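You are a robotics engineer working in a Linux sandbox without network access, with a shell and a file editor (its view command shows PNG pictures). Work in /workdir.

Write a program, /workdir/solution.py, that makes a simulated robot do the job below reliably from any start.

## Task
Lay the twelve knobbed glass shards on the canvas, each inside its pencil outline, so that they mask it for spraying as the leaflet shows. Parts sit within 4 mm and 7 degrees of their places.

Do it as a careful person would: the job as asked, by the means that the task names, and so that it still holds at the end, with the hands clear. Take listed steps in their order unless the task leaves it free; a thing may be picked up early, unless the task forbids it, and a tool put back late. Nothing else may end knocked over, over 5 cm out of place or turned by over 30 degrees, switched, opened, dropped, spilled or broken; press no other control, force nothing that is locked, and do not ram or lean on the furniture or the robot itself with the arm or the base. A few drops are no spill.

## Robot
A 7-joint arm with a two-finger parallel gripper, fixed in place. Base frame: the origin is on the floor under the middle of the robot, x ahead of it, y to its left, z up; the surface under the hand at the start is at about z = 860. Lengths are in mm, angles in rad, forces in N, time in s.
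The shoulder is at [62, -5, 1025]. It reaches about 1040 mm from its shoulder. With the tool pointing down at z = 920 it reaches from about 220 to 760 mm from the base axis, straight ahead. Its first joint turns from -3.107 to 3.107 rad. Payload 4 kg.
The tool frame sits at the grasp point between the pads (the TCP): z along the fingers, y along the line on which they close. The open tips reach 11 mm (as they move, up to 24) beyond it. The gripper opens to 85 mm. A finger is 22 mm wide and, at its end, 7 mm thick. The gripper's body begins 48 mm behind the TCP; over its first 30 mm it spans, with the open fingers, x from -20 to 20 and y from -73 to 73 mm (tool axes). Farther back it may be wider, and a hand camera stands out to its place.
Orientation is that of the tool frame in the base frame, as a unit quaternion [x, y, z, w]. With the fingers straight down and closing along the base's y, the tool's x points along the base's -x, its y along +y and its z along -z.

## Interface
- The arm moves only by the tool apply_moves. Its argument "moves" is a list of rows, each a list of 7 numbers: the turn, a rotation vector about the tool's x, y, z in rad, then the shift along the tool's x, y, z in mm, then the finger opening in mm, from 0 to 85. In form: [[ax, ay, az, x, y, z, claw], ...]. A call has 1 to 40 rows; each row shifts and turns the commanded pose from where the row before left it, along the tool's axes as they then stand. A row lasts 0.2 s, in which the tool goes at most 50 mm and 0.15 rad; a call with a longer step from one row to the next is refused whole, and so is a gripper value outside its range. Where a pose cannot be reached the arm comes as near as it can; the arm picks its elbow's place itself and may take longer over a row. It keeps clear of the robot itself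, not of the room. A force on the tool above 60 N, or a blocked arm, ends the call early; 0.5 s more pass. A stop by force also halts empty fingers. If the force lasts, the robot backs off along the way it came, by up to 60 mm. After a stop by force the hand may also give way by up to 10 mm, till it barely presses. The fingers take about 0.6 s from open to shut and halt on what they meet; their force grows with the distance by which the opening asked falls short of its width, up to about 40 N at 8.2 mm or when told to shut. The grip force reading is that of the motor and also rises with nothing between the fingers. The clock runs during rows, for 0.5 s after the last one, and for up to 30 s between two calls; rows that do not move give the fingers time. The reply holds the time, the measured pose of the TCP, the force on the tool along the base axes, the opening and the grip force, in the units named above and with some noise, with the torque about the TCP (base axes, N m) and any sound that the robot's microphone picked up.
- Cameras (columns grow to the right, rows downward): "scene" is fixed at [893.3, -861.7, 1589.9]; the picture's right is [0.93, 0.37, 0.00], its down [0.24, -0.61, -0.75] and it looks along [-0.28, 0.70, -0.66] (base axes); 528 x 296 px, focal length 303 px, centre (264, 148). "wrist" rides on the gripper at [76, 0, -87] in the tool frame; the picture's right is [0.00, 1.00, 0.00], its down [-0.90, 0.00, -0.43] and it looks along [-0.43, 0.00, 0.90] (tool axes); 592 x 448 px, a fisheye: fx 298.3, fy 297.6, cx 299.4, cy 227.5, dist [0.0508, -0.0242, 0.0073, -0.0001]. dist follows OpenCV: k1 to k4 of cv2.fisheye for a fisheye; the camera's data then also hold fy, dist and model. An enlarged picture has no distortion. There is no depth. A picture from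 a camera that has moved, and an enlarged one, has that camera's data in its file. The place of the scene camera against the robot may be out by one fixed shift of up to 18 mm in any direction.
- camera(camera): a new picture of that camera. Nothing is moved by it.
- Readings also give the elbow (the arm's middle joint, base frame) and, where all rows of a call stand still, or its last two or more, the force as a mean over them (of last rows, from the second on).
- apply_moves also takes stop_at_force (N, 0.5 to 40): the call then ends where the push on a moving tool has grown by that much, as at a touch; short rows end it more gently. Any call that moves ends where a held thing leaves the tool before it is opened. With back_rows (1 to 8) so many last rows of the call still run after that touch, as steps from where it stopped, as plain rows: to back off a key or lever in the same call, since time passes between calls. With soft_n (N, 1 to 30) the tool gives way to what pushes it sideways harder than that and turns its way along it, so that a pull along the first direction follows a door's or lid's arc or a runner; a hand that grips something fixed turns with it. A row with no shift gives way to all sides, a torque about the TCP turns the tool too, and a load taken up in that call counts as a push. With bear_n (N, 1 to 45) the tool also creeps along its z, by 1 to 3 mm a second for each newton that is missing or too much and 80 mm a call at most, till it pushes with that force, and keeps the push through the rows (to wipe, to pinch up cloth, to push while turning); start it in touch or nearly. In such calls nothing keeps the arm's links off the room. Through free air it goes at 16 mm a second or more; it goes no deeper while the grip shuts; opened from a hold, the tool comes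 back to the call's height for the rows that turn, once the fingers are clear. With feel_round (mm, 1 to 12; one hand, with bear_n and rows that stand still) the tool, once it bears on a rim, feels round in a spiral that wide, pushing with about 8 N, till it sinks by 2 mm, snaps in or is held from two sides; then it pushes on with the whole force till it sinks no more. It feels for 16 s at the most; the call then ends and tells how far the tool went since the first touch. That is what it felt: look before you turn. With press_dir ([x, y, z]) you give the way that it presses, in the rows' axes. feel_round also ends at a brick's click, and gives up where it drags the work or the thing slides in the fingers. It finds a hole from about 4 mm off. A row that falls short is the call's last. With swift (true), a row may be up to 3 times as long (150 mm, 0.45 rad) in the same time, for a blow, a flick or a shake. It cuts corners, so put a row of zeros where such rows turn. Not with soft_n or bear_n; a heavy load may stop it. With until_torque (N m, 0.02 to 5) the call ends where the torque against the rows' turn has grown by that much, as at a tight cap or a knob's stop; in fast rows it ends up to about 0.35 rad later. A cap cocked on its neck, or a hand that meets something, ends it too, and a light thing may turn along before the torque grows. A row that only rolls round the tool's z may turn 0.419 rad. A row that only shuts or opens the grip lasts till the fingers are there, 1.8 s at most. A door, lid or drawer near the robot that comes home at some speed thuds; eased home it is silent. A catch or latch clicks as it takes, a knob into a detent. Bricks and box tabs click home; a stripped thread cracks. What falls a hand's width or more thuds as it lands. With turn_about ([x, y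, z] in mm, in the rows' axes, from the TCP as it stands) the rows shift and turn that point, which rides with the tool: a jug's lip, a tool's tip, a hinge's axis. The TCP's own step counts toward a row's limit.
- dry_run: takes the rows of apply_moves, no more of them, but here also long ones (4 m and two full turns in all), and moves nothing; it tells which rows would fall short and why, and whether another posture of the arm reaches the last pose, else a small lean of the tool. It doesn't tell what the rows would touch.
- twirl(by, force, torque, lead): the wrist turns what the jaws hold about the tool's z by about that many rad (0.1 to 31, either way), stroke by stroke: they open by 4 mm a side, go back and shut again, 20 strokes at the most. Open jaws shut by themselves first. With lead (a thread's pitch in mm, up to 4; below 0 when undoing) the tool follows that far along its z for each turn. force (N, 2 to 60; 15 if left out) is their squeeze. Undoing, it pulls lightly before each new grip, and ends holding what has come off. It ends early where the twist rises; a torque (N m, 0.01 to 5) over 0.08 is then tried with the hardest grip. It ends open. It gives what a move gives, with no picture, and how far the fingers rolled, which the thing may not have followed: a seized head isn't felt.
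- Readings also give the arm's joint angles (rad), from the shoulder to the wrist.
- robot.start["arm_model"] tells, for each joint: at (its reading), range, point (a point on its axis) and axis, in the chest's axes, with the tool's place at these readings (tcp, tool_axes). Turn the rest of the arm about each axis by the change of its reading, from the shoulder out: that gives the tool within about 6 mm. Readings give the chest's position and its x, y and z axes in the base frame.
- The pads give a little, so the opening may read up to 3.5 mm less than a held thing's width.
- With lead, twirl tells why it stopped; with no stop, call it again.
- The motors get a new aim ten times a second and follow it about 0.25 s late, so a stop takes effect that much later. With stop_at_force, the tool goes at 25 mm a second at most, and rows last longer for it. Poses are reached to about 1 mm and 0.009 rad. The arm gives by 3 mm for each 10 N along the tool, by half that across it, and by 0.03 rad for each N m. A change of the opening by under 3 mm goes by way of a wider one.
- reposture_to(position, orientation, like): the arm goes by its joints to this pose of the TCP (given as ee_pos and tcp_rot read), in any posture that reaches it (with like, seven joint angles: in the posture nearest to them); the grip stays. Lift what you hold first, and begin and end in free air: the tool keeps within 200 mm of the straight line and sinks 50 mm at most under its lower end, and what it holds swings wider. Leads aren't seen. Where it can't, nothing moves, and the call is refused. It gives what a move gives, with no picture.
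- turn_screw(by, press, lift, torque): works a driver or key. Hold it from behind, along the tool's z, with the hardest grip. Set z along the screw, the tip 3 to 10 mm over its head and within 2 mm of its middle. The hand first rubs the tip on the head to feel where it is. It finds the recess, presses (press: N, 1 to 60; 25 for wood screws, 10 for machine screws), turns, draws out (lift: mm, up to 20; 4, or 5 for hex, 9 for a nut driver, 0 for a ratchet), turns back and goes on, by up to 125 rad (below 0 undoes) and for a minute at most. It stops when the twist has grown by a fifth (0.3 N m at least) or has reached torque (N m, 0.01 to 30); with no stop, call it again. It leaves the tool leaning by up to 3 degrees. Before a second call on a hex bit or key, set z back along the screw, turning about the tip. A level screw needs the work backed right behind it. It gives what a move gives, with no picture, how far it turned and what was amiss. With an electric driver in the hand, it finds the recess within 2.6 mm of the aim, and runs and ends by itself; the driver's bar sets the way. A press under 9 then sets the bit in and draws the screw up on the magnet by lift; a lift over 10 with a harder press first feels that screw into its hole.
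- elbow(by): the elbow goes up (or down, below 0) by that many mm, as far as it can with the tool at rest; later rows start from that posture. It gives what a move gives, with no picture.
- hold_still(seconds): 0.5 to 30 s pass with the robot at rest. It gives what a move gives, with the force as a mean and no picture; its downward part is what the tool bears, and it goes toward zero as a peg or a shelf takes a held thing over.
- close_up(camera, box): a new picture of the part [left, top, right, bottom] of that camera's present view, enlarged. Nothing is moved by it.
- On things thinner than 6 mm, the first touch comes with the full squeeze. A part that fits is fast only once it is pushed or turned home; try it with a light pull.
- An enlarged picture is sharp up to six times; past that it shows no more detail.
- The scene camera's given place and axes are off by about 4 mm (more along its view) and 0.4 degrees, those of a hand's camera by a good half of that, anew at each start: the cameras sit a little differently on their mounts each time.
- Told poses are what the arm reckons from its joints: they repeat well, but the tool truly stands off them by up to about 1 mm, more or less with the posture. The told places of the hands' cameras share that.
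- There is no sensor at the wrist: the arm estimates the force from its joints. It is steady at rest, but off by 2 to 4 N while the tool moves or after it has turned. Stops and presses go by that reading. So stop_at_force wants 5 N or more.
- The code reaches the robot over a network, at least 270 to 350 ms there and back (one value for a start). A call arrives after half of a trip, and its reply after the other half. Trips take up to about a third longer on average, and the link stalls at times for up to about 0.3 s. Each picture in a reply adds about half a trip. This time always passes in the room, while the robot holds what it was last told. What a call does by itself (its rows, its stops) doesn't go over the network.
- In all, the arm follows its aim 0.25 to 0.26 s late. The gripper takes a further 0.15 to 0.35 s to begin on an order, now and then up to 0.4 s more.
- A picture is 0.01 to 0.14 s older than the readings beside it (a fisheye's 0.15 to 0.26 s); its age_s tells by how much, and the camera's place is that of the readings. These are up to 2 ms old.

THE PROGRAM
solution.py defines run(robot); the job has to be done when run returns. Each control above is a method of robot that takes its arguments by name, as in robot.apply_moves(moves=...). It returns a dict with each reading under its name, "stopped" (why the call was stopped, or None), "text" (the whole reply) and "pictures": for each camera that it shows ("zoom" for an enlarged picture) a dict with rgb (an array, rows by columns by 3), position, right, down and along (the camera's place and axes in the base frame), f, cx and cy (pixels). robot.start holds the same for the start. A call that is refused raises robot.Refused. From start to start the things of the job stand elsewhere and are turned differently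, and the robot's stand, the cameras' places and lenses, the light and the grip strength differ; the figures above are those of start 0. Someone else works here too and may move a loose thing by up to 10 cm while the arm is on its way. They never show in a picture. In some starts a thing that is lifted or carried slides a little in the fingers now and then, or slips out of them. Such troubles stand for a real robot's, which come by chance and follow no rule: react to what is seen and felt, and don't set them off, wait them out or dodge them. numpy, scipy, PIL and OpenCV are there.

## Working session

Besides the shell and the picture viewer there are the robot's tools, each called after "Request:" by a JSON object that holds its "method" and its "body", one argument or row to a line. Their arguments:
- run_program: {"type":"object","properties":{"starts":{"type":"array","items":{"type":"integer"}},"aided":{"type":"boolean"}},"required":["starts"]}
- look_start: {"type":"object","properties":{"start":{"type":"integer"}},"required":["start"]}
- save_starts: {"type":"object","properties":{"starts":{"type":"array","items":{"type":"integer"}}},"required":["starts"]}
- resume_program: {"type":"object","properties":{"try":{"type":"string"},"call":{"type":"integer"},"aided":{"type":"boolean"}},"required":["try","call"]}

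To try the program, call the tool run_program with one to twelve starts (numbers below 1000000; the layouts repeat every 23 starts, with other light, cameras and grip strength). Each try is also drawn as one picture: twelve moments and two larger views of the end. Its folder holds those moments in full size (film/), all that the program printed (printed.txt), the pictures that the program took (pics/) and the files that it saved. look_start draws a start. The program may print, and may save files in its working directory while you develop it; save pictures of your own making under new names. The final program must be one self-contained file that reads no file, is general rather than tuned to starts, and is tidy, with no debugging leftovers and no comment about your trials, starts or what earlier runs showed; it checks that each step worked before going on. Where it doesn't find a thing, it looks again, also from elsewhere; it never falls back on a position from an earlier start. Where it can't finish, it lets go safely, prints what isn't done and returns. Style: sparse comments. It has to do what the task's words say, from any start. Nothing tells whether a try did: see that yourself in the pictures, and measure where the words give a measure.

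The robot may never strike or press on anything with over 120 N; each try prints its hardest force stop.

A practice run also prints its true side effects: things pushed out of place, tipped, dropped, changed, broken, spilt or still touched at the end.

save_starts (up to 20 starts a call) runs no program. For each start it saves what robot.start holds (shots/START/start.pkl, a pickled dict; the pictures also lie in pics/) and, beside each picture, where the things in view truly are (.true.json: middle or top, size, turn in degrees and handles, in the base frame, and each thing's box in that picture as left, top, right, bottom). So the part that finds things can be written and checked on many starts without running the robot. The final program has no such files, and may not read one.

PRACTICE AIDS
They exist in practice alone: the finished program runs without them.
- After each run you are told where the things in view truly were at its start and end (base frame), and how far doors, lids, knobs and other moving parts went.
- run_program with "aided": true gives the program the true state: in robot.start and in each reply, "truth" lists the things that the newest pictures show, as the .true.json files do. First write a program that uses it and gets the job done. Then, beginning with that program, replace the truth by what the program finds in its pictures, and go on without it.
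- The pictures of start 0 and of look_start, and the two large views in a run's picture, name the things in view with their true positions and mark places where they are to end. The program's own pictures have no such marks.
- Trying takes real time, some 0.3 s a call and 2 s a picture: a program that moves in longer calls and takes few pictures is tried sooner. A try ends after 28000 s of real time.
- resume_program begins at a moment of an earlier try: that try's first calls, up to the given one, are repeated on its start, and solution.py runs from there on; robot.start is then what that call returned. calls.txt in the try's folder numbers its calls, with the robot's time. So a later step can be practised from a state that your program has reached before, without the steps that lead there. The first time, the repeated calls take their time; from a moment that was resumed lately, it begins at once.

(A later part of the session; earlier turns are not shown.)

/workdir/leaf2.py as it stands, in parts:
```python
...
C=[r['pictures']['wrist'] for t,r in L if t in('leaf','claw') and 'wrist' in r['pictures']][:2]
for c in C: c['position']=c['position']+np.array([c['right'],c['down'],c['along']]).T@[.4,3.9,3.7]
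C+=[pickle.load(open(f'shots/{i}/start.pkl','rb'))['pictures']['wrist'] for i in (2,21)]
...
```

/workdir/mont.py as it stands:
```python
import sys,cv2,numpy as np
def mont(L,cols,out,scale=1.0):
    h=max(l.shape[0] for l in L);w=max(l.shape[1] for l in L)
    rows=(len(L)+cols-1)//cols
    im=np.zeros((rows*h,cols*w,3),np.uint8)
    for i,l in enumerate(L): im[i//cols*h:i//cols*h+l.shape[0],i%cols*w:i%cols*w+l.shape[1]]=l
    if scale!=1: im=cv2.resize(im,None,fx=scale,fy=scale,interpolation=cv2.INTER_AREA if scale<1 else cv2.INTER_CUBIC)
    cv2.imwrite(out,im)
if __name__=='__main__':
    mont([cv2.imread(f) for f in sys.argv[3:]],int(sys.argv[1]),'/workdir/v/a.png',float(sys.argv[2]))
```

View /workdir/v/a.png

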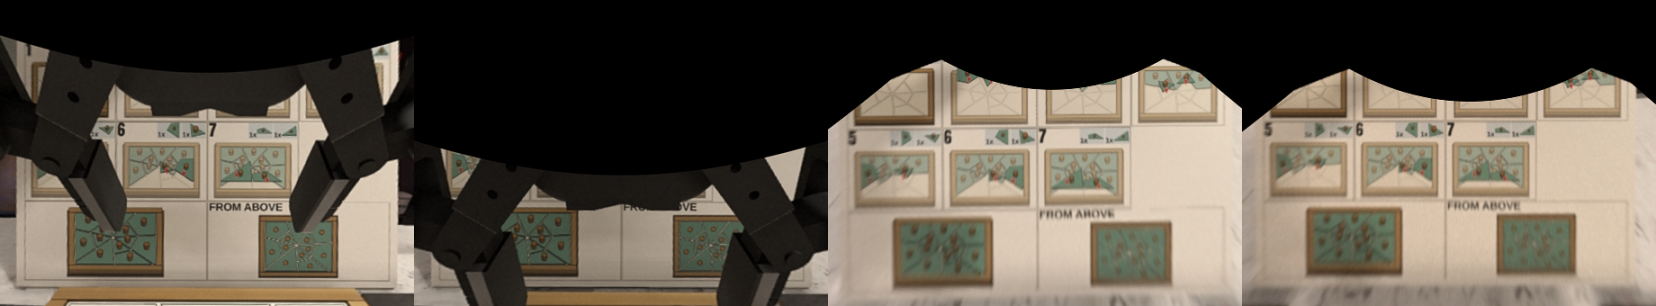

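```bash
cd /workdir; cat > src/a_model.py <<'E'
"""Lay the twelve knobbed glass shards inside their pencil outlines on the canvas."""
from dataclasses import dataclass
from itertools import product

import cv2
import numpy as np
from numpy.linalg import inv, norm
from scipy.spatial.transform import Rotation

# The leaflet's pattern in mm from the canvas's middle, two shards to a step, in its order.
OUTLINES = [
    [(-33.4, -117.0), (-23.2, -76.4), (-58.6, -32.2), (-87.0, -43.7), (-87.0, -117.0)],
    [(-7.7, -7.6), (-87.0, 54.2), (-87.0, -39.4)],
    [(-21.9, -71.4), (-7.0, -11.3), (-54.4, -30.5)],
    [(-55.9, 34.9), (-11.1, 64.6), (-14.8, 117.0), (-87.0, 117.0), (-87.0, 59.0)],
    [(29.4, -54.4), (-3.0, -12.8), (-17.0, -69.2)],
    [(-6.4, -3.8), (-10.8, 60.2), (-52.6, 32.4)],
    [(78.6, -117.0), (32.2, -57.7), (-18.2, -73.6), (-29.0, -117.0)],
    [(33.5, 43.3), (-7.0, 64.2), (-2.2, -2.5)],
    [(36.0, 46.4), (87.0, 111.6), (87.0, 117.0), (-10.6, 117.0), (-7.1, 68.9)],
    [(51.2, -2.3), (38.3, 42.6), (0.3, -5.9)],
    [(87.0, 0.1), (87.0, 104.9), (41.4, 46.6), (55.4, -2.0)],
    [(83.8, -117.0), (87.0, -117.0), (87.0, -3.7), (-0.1, -9.7)],
]
GLASS, KNOB_R, KNOB_H = 4.0, 8.0, 20.0
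CLOTH, FRAME, CANVAS_H = (90.0, 120.0), (110.0, 140.0), 34.0
BOARD_H = 6.0
LEAFLET_HALF, LEAFLET_DEEP, LEAFLET_TOP = 210.0, 193.0, (-153.0, 265.0)
LEAFLET_PANELS = [(-147, -56, 29, 87), (64, 139, 21, 78), (-86, -14, 128, 159), (16, 87, 121, 159)]
CAN_R, CAN_H = 34.0, 200.0
TABLE_Z = 860.0

WIDE, OPEN, LOOSE, SHUT = 85.0, 30.0, 23.0, 6.0
X, Y, Z = np.eye(3)


class GiveUp(Exception):
    pass


def unit(v):
    return v / np.maximum(norm(v, axis=-1, keepdims=True), 1e-9)


def dot(a, b):
    return (a * b).sum(-1)


def ramp(v, low, high):
    return np.clip((v - low) / (high - low), 0, 1)


def frame(shift=(0, 0, 0), turn=(0, 0, 0)):
    """Pose(s) as 4 x 4 matrices from shift(s) and rotation vector(s)."""
    shift, turn = np.broadcast_arrays(np.asarray(shift, float), np.asarray(turn, float))
    pose = np.zeros(shift.shape[:-1] + (4, 4))
    pose[..., :3, :3] = Rotation.from_rotvec(turn.copy()).as_matrix()
    pose[..., :3, 3] = shift
    pose[..., 3, 3] = 1
    return pose


def origin(pose):
    return pose[..., :3, 3]


def turn_of(pose):
    return Rotation.from_matrix(pose[..., :3, :3]).as_rotvec()


def yaw_of(pose):
    return np.arctan2(pose[..., 1, 0], pose[..., 0, 0])


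def tilt_of(pose):
    return np.arccos(np.clip(pose[..., 2, 2], -1, 1))


def turned(pose, vectors):
    return vectors @ np.swapaxes(pose[..., :3, :3], -1, -2)


def placed(pose, points):
    return turned(pose, points) + (origin(pose)[:, None] if pose.ndim == 3 else origin(pose))


def raised(pose, height):
    return frame(Z * height) @ pose


def apart(a, b):
    """Distance and angle between two poses."""
    return norm(origin(a) - origin(b)), norm(turn_of(inv(a) @ b))


def grid(*axes):
    return np.stack(np.meshgrid(*axes, indexing="ij"), -1).reshape(-1, len(axes)).astype(float)


def span(half, step):
    return np.linspace(-half, half, 2 * int(round(half / step)) + 1)


def circle(count):
    angle = np.arange(count) * 2 * np.pi / count
    return np.c_[np.cos(angle), np.sin(angle), 0 * angle]


def rectangle(half, grow=0.0):
    return np.array([(-1, -1), (1, -1), (1, 1), (-1, 1)]) * np.add(half, grow)


def rim(corners, step, trim=1.5):
    """Points along a counter-clockwise polygon, and their outward normals."""
    corners = np.c_[corners, np.zeros(len(corners))]
    points, normals = [], []
    for a, b in zip(corners, np.roll(corners, -1, 0)):
        length = norm(b - a)
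        if length > 2 * trim:
            at = np.linspace(trim, length - trim, max(2, int(length / step)))
            points.append(a + at[:, None] * unit(b - a))
            normals.append(np.tile(np.cross(unit(b - a), Z), (len(at), 1)))
    return np.vstack(points), np.vstack(normals)


def tip_reach(gap):
    """How far the finger tips reach beyond the TCP at this opening."""
    return np.sqrt(57.0 ** 2 - (gap / 2 - 6) ** 2) - 33.0


class Shape:
    """One shard; its frame is on top of the glass, at the foot of the knob."""

    def __init__(self, outline):
        moments = cv2.moments(np.array(outline, np.float32))
        middle = np.array([moments["m10"], moments["m01"]]) / moments["m00"]
        self.home = frame((*middle, GLASS))
        self.corners = np.array(outline) - middle
        self.radius = norm(self.corners, axis=1).max()
        self.points, self.normals = rim(self.corners, 2.0)
        points, normals = rim(self.corners, self.radius / 7, 5.0)
        self.inside = points - 2 * normals
        self.outside = points + 2.5 * normals - Z * GLASS / 2
        edge = rim(self.corners, 14.0, 0.0)[0]
        self.underside = np.vstack([edge, edge[::2] * 0.6, [0 * Z]]) - Z * GLASS


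SHAPES = [Shape(outline) for outline in OUTLINES]
KINDS = range(len(SHAPES))
KNOB = Z * KNOB_H / 2
DOWN = frame(turn=X * np.pi)
CAMERA = frame((76, 0, -87), -Y * 0.445) @ frame(turn=Z * np.pi / 2)
E
cat > src/b_vision.py <<'E'
class View:
    """A picture with its camera. `mount` corrects the told camera pose and is shared."""

    def __init__(self, picture, mount, gap=None):
        self.lens, self.mount = picture, mount
        self.told = frame(picture["position"])
        axes = np.column_stack([picture[name] for name in ("right", "down", "along")])
        self.told[:3, :3] = Rotation.from_matrix(axes).as_matrix()
        self.rgb = cv2.GaussianBlur(np.asarray(picture["rgb"], np.float32), (0, 0), 0.7)
        self.clear = np.ones(self.rgb.shape[:2], np.float32)
        if gap is not None:
            self.mask_hand(gap)
        red, green, blue = cv2.split(cv2.GaussianBlur(self.rgb, (0, 0), 0.8))
        self.grey = (red + green + blue) / 3
        tint = (green - 0.65 * red - 0.35 * blue) / (self.grey + 8)
        warmth = (red - blue) / (self.grey + 8)
        neutral = (abs(tint) < 0.07) & (warmth < 0.4) & (self.grey > 35) & (self.grey < 240)
        if neutral.any():
            tint -= np.clip(np.median(tint[neutral]), -0.05, 0.02)
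        self.green = ramp(tint, 0.05, 0.11) * ramp(green - blue, -2, 1)
        self.wood = ramp(warmth, 0.38, 0.52)
        self.knob = self.wood * ramp(-tint, 0.02, 0.06)

    def mask_hand(self, gap):
        tip, inner = tip_reach(gap), gap / 2
        boxes = [((-12.5, 12.5), (inner - 1.5, inner + 9), (tip - 45, tip + 1.5)),
                 ((-10, 10), (inner, inner + 17), (tip - 45, tip - 4)),
                 ((-21, 21), (inner - 4, inner + 50), (-75, tip - 32)),
                 ((-40, 36), (0, 90), (-80, -46))]
        eye = inv(CAMERA @ self.mount)
        for box, side in product(boxes, (1, -1)):
            corners = self.image_of(placed(eye, grid(*box) * (1, side, 1)))
            hull = cv2.convexHull(np.clip(corners, -2e4, 2e4).astype(np.int32))
            cv2.fillConvexPoly(self.clear, hull, 0)

    @property
    def pose(self):
        return self.told @ self.mount

    @property
    def eye(self):
        return origin(self.pose)

    def image_of(self, local):
        return project(self.lens, local) - 0.5

    def pixels(self, points):
        return self.image_of(placed(inv(self.pose), points))

    def sample(self, layer, points):
        at = np.clip(self.pixels(points), -9, 9999).astype(np.float32).reshape(-1, 2)
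        padded = np.resize(at, (len(at) // 1024 + 1, 1024, 2))
        values = cv2.remap(layer, padded, None, cv2.INTER_LINEAR)
        tail = layer.shape[2:]
        return values.reshape(-1, *tail)[:len(at)].reshape(points.shape[:-1] + tail)

    def sees(self, points):
        return self.sample(self.clear, points) > 0.99

    def pixel_size(self, point):
        return placed(inv(self.pose), point)[2] / self.lens["f"]

    def ray(self, pixel):
        """The direction of a pixel of an enlarged picture."""
        flat = (np.add(pixel, 0.5) - (self.lens["cx"], self.lens["cy"])) / self.lens["f"]
        return turned(self.pose, unit(np.append(flat, 1)))

    def across(self, points, along, outward, reach, pixel):
        """Sample points that cross each edge point at right angles to the line of sight."""
        side = unit(np.cross(along, points - self.eye))
        side *= np.sign(dot(side, outward))[:, None]
        offsets = span(reach, max(pixel / 2, reach / 40))
        return side, offsets, points[:, None] + offsets[:, None] * side[:, None]


def project(lens, local):
    if lens.get("dist") is None:
        scale = 1 / np.maximum(local[..., 2:], 1.0)
    else:
        radius = norm(local[..., :2], axis=-1, keepdims=True) + 1e-9
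        angle = np.arctan2(radius, local[..., 2:])
        scale = angle * np.polyval([*lens["dist"][::-1], 1], angle ** 2) / radius
    focal = (lens["f"], lens.get("fy", lens["f"]))
    return local[..., :2] * scale * focal + (lens["cx"], lens["cy"])


def peaks(offsets, response, strength):
    """Where each row of `response` peaks, refined on `strength`, and how high."""
    rows = np.arange(len(response))
    best = np.clip(response.argmax(1), 1, len(offsets) - 2)
    left, top, right = (strength[rows, best + shift] for shift in (-1, 0, 1))
    fine = np.clip((right - left) / np.maximum(2 * (2 * top - left - right), 1e-6), -1, 1)
    return offsets[best] + fine * (offsets[1] - offsets[0]), response[rows, best]


def shifted(profile, by):
    return profile[:, np.clip(np.arange(profile.shape[1]) + by, 0, profile.shape[1] - 1)]


def robust_step(slopes, gaps, scale, stiffness, pull):
    """A least-squares step that ignores outliers and is drawn towards `pull`."""
    step = np.zeros(slopes.shape[1])
    for width in (4, 2, 1, 1, 1):
        weight = 1 / (1 + ((gaps - slopes @ step) / (scale * width)) ** 2) ** 2
        step = np.linalg.solve(slopes.T * weight @ slopes + np.diag(stiffness),
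                               slopes.T * weight @ gaps + stiffness * pull)
    return step


def edge_slopes(pose, points, side):
    """How a small shift and turn of `pose`, in its own axes, moves the points sideways."""
    return np.hstack([side @ pose[:3, :3], np.cross(points - origin(pose), side) @ pose[:3, :3]])


LINES = [np.vstack(part) for part in zip(*(rim(outline, 3.0, 3.0) for outline in OUTLINES))]
CLOTH_EDGE = rim(rectangle(CLOTH), 3.0, 5.0)


def canvas_edges(view, canvas, reach):
    """Offsets of the pencil lines and the cloth's edge, where nothing covers them."""
    points, normals = (np.vstack(pair) for pair in zip(LINES, CLOTH_EDGE))
    is_line = np.arange(len(points)) < len(LINES[0])
    points, normals = placed(canvas, points), turned(canvas, normals)
    pixel = view.pixel_size(origin(canvas))
    flank = max(0.8, 2.2 * pixel)
    side, offsets, spots = view.across(points, np.cross(Z, normals), normals, reach + flank, pixel)
    by = int(round(flank / (offsets[1] - offsets[0])))
    blue = view.sample(view.rgb, spots)[..., 2] + 10
    before, after = shifted(blue, -by), shifted(blue, by)
    dip = 1 - blue / np.minimum(before, after)
    fall = shifted(blue, -1) - shifted(blue, 1)
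    drop = (1 - after / before) * fall / (fall.max(1, keepdims=True) + 1) / 3
    response = np.where(is_line[:, None], dip, drop) * (abs(offsets) <= reach)
    gaps, height = peaks(offsets, response, np.where(is_line[:, None], -blue, fall))
    bare = view.sees(spots).all(1) & (view.sample(view.green, spots).max(1) < 0.3)
    bare &= ~is_line | (view.sample(view.knob, spots).max(1) < 0.5)
    return points[bare], side[bare], np.where(height > 0.08, gaps, np.inf)[bare]


def fit_canvas(views, canvas, calibrate=False):
    """Refine the canvas's pose and, if asked, the camera's mount. Gives the pose and its support."""
    mount = views[0].mount
    stiffness = np.array([1, 1, 0.1 if calibrate else 1e5, 1e6, 1e6, 1e3] + [1] * 3 + [3e5] * 3)
    if not calibrate:
        stiffness[[3, 4]], stiffness[6:] = 1e12, 1e12
    for _ in range(4):
        slopes, gaps = [], []
        for view in views:
            points, side, gap = canvas_edges(view, canvas, 1.5)
            slopes.append(np.hstack([edge_slopes(canvas, points, side),
                                     -edge_slopes(view.pose, points, side)]))
            gaps.append(gap)
        slopes, gaps = np.vstack(slopes), np.concatenate(gaps)
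        found = np.isfinite(gaps)
        pull = np.r_[np.zeros(6), -origin(mount), -turn_of(mount)] * calibrate
        step = robust_step(slopes[found], gaps[found], 0.4, stiffness, pull)
        canvas = canvas @ frame(step[:3], step[3:6])
        if calibrate:
            mount[:] = mount @ frame(step[6:9], step[9:])
    return canvas, (abs(gaps) < 0.5).sum() / (len(gaps) + 10)


def best_match(views, layers, points, weights, middle, shifts, yaws):
    """The level pose near `middle` at which weighted points best match the views' layers."""
    best, best_score = None, -np.inf
    for yaw in yaws:
        pose = middle @ frame(turn=Z * yaw)
        spots = placed(pose, points) + shifts[:, None]
        scores = sum(view.sample(layer * view.clear, spots) @ weights
                     for view, layer in zip(views, layers)) / len(views)
        if scores.max() > best_score:
            best, best_score = frame(shifts[scores.argmax()]) @ pose, scores.max()
    return best, best_score


def contrast(inside, outside):
    """Points, and weights that give the mean inside less the mean outside."""
    weights = np.r_[np.full(len(inside), 1 / len(inside)), np.full(len(outside), -1 / len(outside))]
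    return np.vstack([inside, outside]), weights


def find_frame(view, middle, half):
    """The canvas's wooden frame, roughly and up to a half turn."""
    rings = [rim(rectangle(CLOTH, grow), 28.0, 8.0)[0] for grow in (9, -14, 32)]
    model = contrast(rings[0], np.vstack(rings[1:]))
    pose, score = frame(middle), 0
    for reach, step, swing, yaw_step in ((half, 10, 1.5, 0.1), (14, 2, 0.1, 0.02)):
        layer = cv2.GaussianBlur(view.wood, (0, 0), 4 / view.pixel_size(origin(pose)))
        shifts = grid(span(min(reach, 250), step), span(reach, step), [0])
        pose, score = best_match([view], [layer], *model, pose, shifts, span(swing, yaw_step))
    return pose if score > 0.3 else None


def match_lines(view, canvas, reach, flips=(0,)):
    """Shift a rough canvas pose until its pattern lies on the pencil lines."""
    pixel = view.pixel_size(origin(canvas))
    paper = cv2.morphologyEx(view.grey, cv2.MORPH_CLOSE, np.ones((9, 9)))
    ink = np.clip(1 - view.grey / (paper + 1), 0, 0.15) * (1 - view.wood)
    points = LINES[0][::3]
    swings = np.concatenate([flip + span(0.04, 0.02) for flip in flips])
    for blur, half, step, yaws in ((2.0, reach, 1.5, swings), (0.8, 2, 0.5, span(0.015, 0.005))):
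        layer = cv2.GaussianBlur(ink, (0, 0), blur / pixel)
        shifts = grid(span(half, step), span(half, step), span(6 * step, 2 * step))
        canvas, _ = best_match([view], [layer], points, np.ones(len(points)), canvas, shifts, yaws)
    return canvas


def find_leaflet(views, middle):
    """The pose of the leaflet's lower edge, x pointing out of its face, from its green panels."""
    def on_sheet(grow):
        flat = np.vstack([rim(rectangle(((b - a) / 2, (d - c) / 2), grow), 22.0)[0][:, :2]
                          + ((a + b) / 2, (c + d) / 2) for a, b, c, d in LEAFLET_PANELS])
        return flat[:, :1] * Y + flat[:, 1:] * unit(np.insert(LEAFLET_TOP, 1, 0))

    model = contrast(on_sheet(-7), on_sheet(9))
    pose, score = frame(middle), 0
    for blur, reach, step, yaws in ((3, 400, 12, span(0.6, 0.1)), (1.5, 16, 2, span(0.1, 0.02))):
        layers = [cv2.GaussianBlur(view.green, (0, 0), blur) for view in views]
        shifts = grid(span(min(reach, 250), step), span(reach, step), [0])
        pose, score = best_match(views, layers, *model, pose, shifts, yaws)
    return pose if score > 0.2 else None


def find_knobs(view, height):
    """Rays to the middles of the knobs in an enlarged picture."""
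    mask = cv2.morphologyEx((view.knob * view.clear > 0.5).astype(np.uint8), cv2.MORPH_CLOSE,
                            np.ones((3, 3), np.uint8))
    mask = cv2.morphologyEx(mask, cv2.MORPH_OPEN, np.ones((5, 5), np.uint8))
    _, _, stats, middles = cv2.connectedComponentsWithStats(mask)
    rays = []
    for stat, middle in zip(stats[1:], middles[1:]):
        ray = view.ray(middle)
        if ray[2] > -0.3:
            continue
        point = view.eye + ray * (height - view.eye[2]) / ray[2]
        area = stat[cv2.CC_STAT_AREA] * view.pixel_size(point) ** 2 * (ray @ view.pose[:3, 2])
        around = point + np.vstack([circle(24) * 12, circle(24) * 18])
        if 100 < area < 750 and view.sample(view.green, around).mean() > 0.08:
            rays.append(ray)
    return rays


def behind_knob(points, eye):
    """Which points, in the shard's frame, the knob hides from the eye."""
    sight = unit(eye - points)
    to_axis = np.linspace(2, KNOB_H, 7)[:, None, None] * Z - points
    ahead = np.maximum(dot(to_axis, sight), 0)
    return (norm(to_axis - ahead[..., None] * sight, axis=-1) < KNOB_R + 1.2).any(0)


def silhouette(shape, eye):
    """Points on a shard's silhouette with tangents, normals and a mark on those of the glass."""
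    points, normals = shape.points, shape.normals
    points = points - np.outer((dot(normals, eye - points) > 0) == (eye[2] > 0), Z * GLASS)
    shown = ~behind_knob(points, eye)
    ring = circle(24)
    caps = ring * KNOB_R + np.outer((ring @ eye > KNOB_R) != (eye[2] > KNOB_H / 2), Z * KNOB_H)
    flank = unit(np.cross(Z, eye)) * np.repeat([1, -1], 5)[:, None]
    walls = flank * KNOB_R + np.outer(np.tile(np.linspace(2, KNOB_H - 2, 5), 2), Z)
    normals = np.vstack([normals[shown], ring, flank])
    along = np.cross(Z, normals)
    along[-len(walls):] = Z
    points = np.vstack([points[shown], caps, walls])
    return points, along, normals, np.arange(len(points)) < shown.sum()


def shard_edges(view, shape, pose, reach):
    points, along, normals, is_glass = silhouette(shape, placed(inv(pose), view.eye))
    points = placed(pose, points)
    pixel = view.pixel_size(origin(pose))
    flank = max(0.6, 2.5 * pixel)
    side, offsets, spots = view.across(points, turned(pose, along), turned(pose, normals),
                                       reach + flank, pixel)
    by = max(1, int(round(flank / (offsets[1] - offsets[0]))))
    own = np.where(is_glass[:, None], view.sample(view.green, spots), view.sample(view.knob, spots))
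    colour = view.sample(view.rgb, spots)
    change = unit(shifted(colour, by) - shifted(colour, -by))
    slope = np.maximum(dot(shifted(colour, 1) - shifted(colour, -1), change), 0)
    border = ramp(shifted(own, -by) - shifted(own, by), 0.3, 0.8) * (abs(offsets) <= reach)
    gaps, height = peaks(offsets, border * slope, slope)
    seen = view.sees(points - side * flank) & view.sees(points + side * flank)
    seen &= view.sees(points + side * (gaps + flank)[:, None])
    return points[seen], side[seen], np.where(height > 0.3, gaps, np.inf)[seen], is_glass[seen]


FREE = np.array([1e-3, 1e-3, 1e-2, 3, 3, 0.1])
RESTING = np.array([1e-3, 1e-3, 0.1, 100, 100, 0.1])
STEADY = np.array([0.05, 0.05, 0.5, 300, 300, 10])


def fit_shard(views, kind, start, stiffness, reaches=(4, 2.5, 1.5, 1)):
    """Refine a shard's pose on its edges. Gives the pose and the share of edges that agree."""
    pose = start
    for reach in reaches:
        parts = [shard_edges(view, SHAPES[kind], pose, reach) for view in views]
        points, side, gaps, is_glass = (np.concatenate(part) for part in zip(*parts))
        found = np.isfinite(gaps)
        if found.sum() < 12:
            return start, 0.0
        slopes, back = edge_slopes(pose, points, side), inv(pose) @ start
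        step = robust_step(slopes[found], gaps[found], reach / 3, stiffness,
                           np.r_[origin(back), turn_of(back)])
        pose = pose @ frame(step[:3], step[3:])
    agree = np.exp(-((gaps - slopes @ step) / 0.5) ** 2)
    knob = agree[~is_glass].sum() / ((~is_glass).sum() + 1)
    return pose, agree[is_glass].sum() / (is_glass.sum() + 3) * (0.75 + 0.25 * knob)


def stances(tilts):
    """Orientations of a shard: all ways round, at these tilts in every direction."""
    leans = np.vstack([circle(max(1, int(28 * np.sin(tilt)))) * tilt for tilt in tilts])
    spins = frame(turn=np.outer(np.arange(60) * np.pi / 30, Z))
    return (frame(turn=leans)[:, None] @ spins).reshape(-1, 4, 4)


def identify(views, knob, kinds, turns, stiffness):
    """For each kind, the best pose and support of a shard whose knob's middle is at `knob`."""
    poses = frame(knob) @ turns @ frame(-KNOB)
    layers = [(view.green - 0.5) * view.clear * (1 - view.knob) for view in views]
    guesses = []
    for kind in kinds:
        points, weights = contrast(SHAPES[kind].inside, SHAPES[kind].outside)
        spots = placed(poses, points)
        scores = sum(view.sample(layer, spots) @ weights for view, layer in zip(views, layers))
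        for _ in range(3):
            best = scores.argmax()
            guesses.append((scores[best], kind, best))
            scores[(turns[:, :3, :3] * turns[best, :3, :3]).sum((1, 2)) > 2.7] = -np.inf
    fits = {}
    for _, kind, best in sorted(guesses, reverse=True)[:12]:
        fit = fit_shard(views, kind, poses[best], stiffness)
        if kind not in fits or fit[1] > fits[kind][1]:
            fits[kind] = fit
    return fits
E
cat > t1.py <<'E'
import pickle,time
exec(open('src/a_model.py').read());exec(open('src/b_vision.py').read())
from mont import mont
np.set_printoptions(precision=2,suppress=True,linewidth=170)
L=pickle.load(open('runs/005_start9/log.pkl','rb'))
mount=np.eye(4)
V=lambda r:View(list(r['pictures'].values())[0],mount,r['at'][2])
C=[V(r) for t,r in L if t=='canvas']
F=[V(r) for t,r in L if t in('claw','leaf') and 'wrist' in r['pictures']]
t0=time.time()
c=find_frame(F[1],(550,0,894),400);print(origin(c),yaw_of(c),time.time()-t0)
for v in C:
    m=match_lines(v,c,9,(0,np.pi));print(origin(m),yaw_of(m),fit_canvas([v],m)[1],time.time()-t0)
mount[:]=frame((0,4,3))
c,s=fit_canvas(C,frame((565,-130.7,893)),True);print(origin(c),turn_of(c)*1000,s,origin(mount),turn_of(mount)*1000)
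l=find_leaflet(F[:1],(450,0,860));print(origin(l),yaw_of(l),time.time()-t0)
for v in C:
    p,sd,g=canvas_edges(v,c,1.5);q=abs(placed(inv(c),p));e=(q[:,0]>89)|(q[:,1]>119);print('edge',np.percentile(g[e&np.isfinite(g)],[10,50,90]),np.isfinite(g[e]).mean())
S=[(t,r) for t,r in L if t.startswith('shard')]
for (t,a),(_,b) in zip(S[::2],S[1::2]):
    vs=[V(a),V(b)];t0=time.time()
    rays=[max(find_knobs(v,880),key=lambda r:r@v.ray((296,296))) for v in vs]
    A=sum(np.eye(3)-np.outer(r,r) for r in rays);k=np.linalg.solve(A+np.diag([0,0,1e-3]),sum((np.eye(3)-np.outer(r,r))@v.eye for r,v in zip(rays,vs))+[0,0,.88])
    f=identify(vs,k,KINDS,stances([0]),FREE);o=sorted(f,key=lambda k:-f[k][1])
    p=f[o[0]][0]
    pts,sd,g,gl=shard_edges(vs[0],SHAPES[o[0]],p,1);ok=np.isfinite(g)&~gl
    print(t,k,[(i,round(float(f[i][1]),2)) for i in o[:2]],origin(p),np.degrees([tilt_of(p),yaw_of(p)+np.pi/2]),'%.2f'%np.median(g[gl]),np.linalg.lstsq(np.c_[(sd@p[:3,:3])[ok,:2],np.ones(ok.sum())],g[ok])[0],'%.1fs'%(time.time()-t0))
Z_=[V(r) for t,r in L if t=='clawz']
mont([((v.rgb*(1+2*(1-v.clear[...,None])*[1,0,0])).clip(0,255)).astype(np.uint8)[...,::-1] for v in (Z_[0],Z_[3],Z_[4],F[1])],4,'v/a.png',.7)
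E
python3 t1.py
```

```text
[ 570. -132.  894.] 0.0 1.6775095462799072
[ 569.5 -130.   895. ] -0.004999999999999999 0.9452173913043478 2.103515625
[ 570. -130.  895.] -0.004999999999999999 0.7459183673469387 2.5155680179595947
[ 564.5 -126.   895. ] -0.004999999999999999 0.7929901423877328 2.9314522743225098
[ 560.  -128.5  894. ] -0.004999999999999999 0.9736603088101726 3.3310132026672363
[ 569.5 -130.   894. ] -0.004999999999999999 0.9836512261580381 3.7318921089172363
[ 565.5 -135.   896. ] -0.004999999999999999 0.8741794310722101 4.117991924285889
[ 560. -133.  894.] -0.004999999999999999 0.9720767888307156 4.480071067810059
[ 564.78 -130.74  893.03] [-0.38  0.71 -1.49] 0.9774245257814588 [0.39 3.84 2.8 ] [-0.99  0.66 -1.56]
[ 428.19 -129.33  860.  ] 0.01999999999999999 5.078036785125732
edge [-0.45 -0.32 -0.24] 1.0
edge [-0.28 -0.16 -0.05] 1.0
edge [-0.68 -0.54 -0.08] 1.0
edge [-0.37 -0.21 -0.13] 1.0
edge [-0.34 -0.27 -0.1 ] 1.0
edge [-0.51 -0.42 -0.27] 1.0
edge [-0.46 -0.3  -0.17] 1.0
shard [70.0, 98.0, 24.0] [ 582.89 -511.12  884.6 ] [(8, 0.76), (11, 0.36)] [ 582.98 -511.15  870.15] [ 0.45 55.35] 0.03 [ 0.54  0.38 -0.02] 0.4s
shard [107.0, 46.0, 24.0] [ 494.61 -514.14  882.11] [(10, 0.82), (2, 0.31)] [ 494.43 -514.    869.47] [  0.98 123.58] -0.00 [ 0.05 -0.29  0.03] 0.3s
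shard [67.0, 41.0, 24.0] [ 659.73 -472.51  883.93] [(7, 0.86), (2, 0.39)] [ 659.61 -472.48  870.11] [  1.13 131.51] 0.09 [ 0.25 -0.03 -0.05] 0.3s
shard [113.0, 87.0, 24.0] [ 560.45 -390.15  884.99] [(11, 0.88), (8, 0.42)] [ 560.35 -389.81  869.93] [ 0.68 30.86] -0.02 [ 0.2   0.22 -0.  ] 0.4s
shard [59.0, 108.0, 24.0] [ 661.54 -355.53  882.73] [(6, 0.81), (11, 0.32)] [ 661.26 -355.37  869.55] [ 0.39 42.04] 0.09 [0.47 0.23 0.06] 0.4s
shard [57.0, 47.0, 24.0] [ 491.93 -331.77  885.23] [(4, 0.76), (2, 0.63)] [ 491.91 -331.64  869.69] [ 0.71 35.27] -0.01 [-0.26  0.13  0.13] 0.3s
shard [94.0, 79.0, 24.0] [568.99  91.05 885.84] [(1, 0.83), (6, 0.31)] [569.01  91.1  869.39] [ 0.6  67.78] -0.01 [-0.59  0.14  0.23] 0.4s
shard [85.0, 64.0, 24.0] [733.85 111.26 876.68] [(0, 0.73), (8, 0.38)] [733.34 111.17 864.43] [  1.16 -83.91] 0.02 [-0.26 -0.06 -0.07] 0.4s
shard [60.0, 48.0, 24.0] [479.78 141.01 886.25] [(2, 0.86), (4, 0.59)] [479.63 141.12 869.7 ] [  0.75 183.37] -0.00 [0.35 0.07 0.08] 0.3s
shard [64.0, 46.0, 24.0] [586.35 221.09 889.01] [(5, 0.79), (2, 0.49)] [586.34 221.1  871.13] [ 0.83 82.5 ] -0.07 [-0.09  0.38 -0.02] 0.3s
shard [82.0, 76.0, 24.0] [672.47 230.35 882.83] [(3, 0.85), (0, 0.22)] [672.29 230.15 869.28] [  0.86 144.75] 0.02 [ 0.48  0.2  -0.  ] 0.4s
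shard [49.0, 51.0, 24.0] [470.3  243.05 886.15] [(9, 0.83), (2, 0.52)] [470.36 242.94 868.9 ] [  0.33 111.18] 0.04 [0.33 0.58 0.14] 0.2s
```

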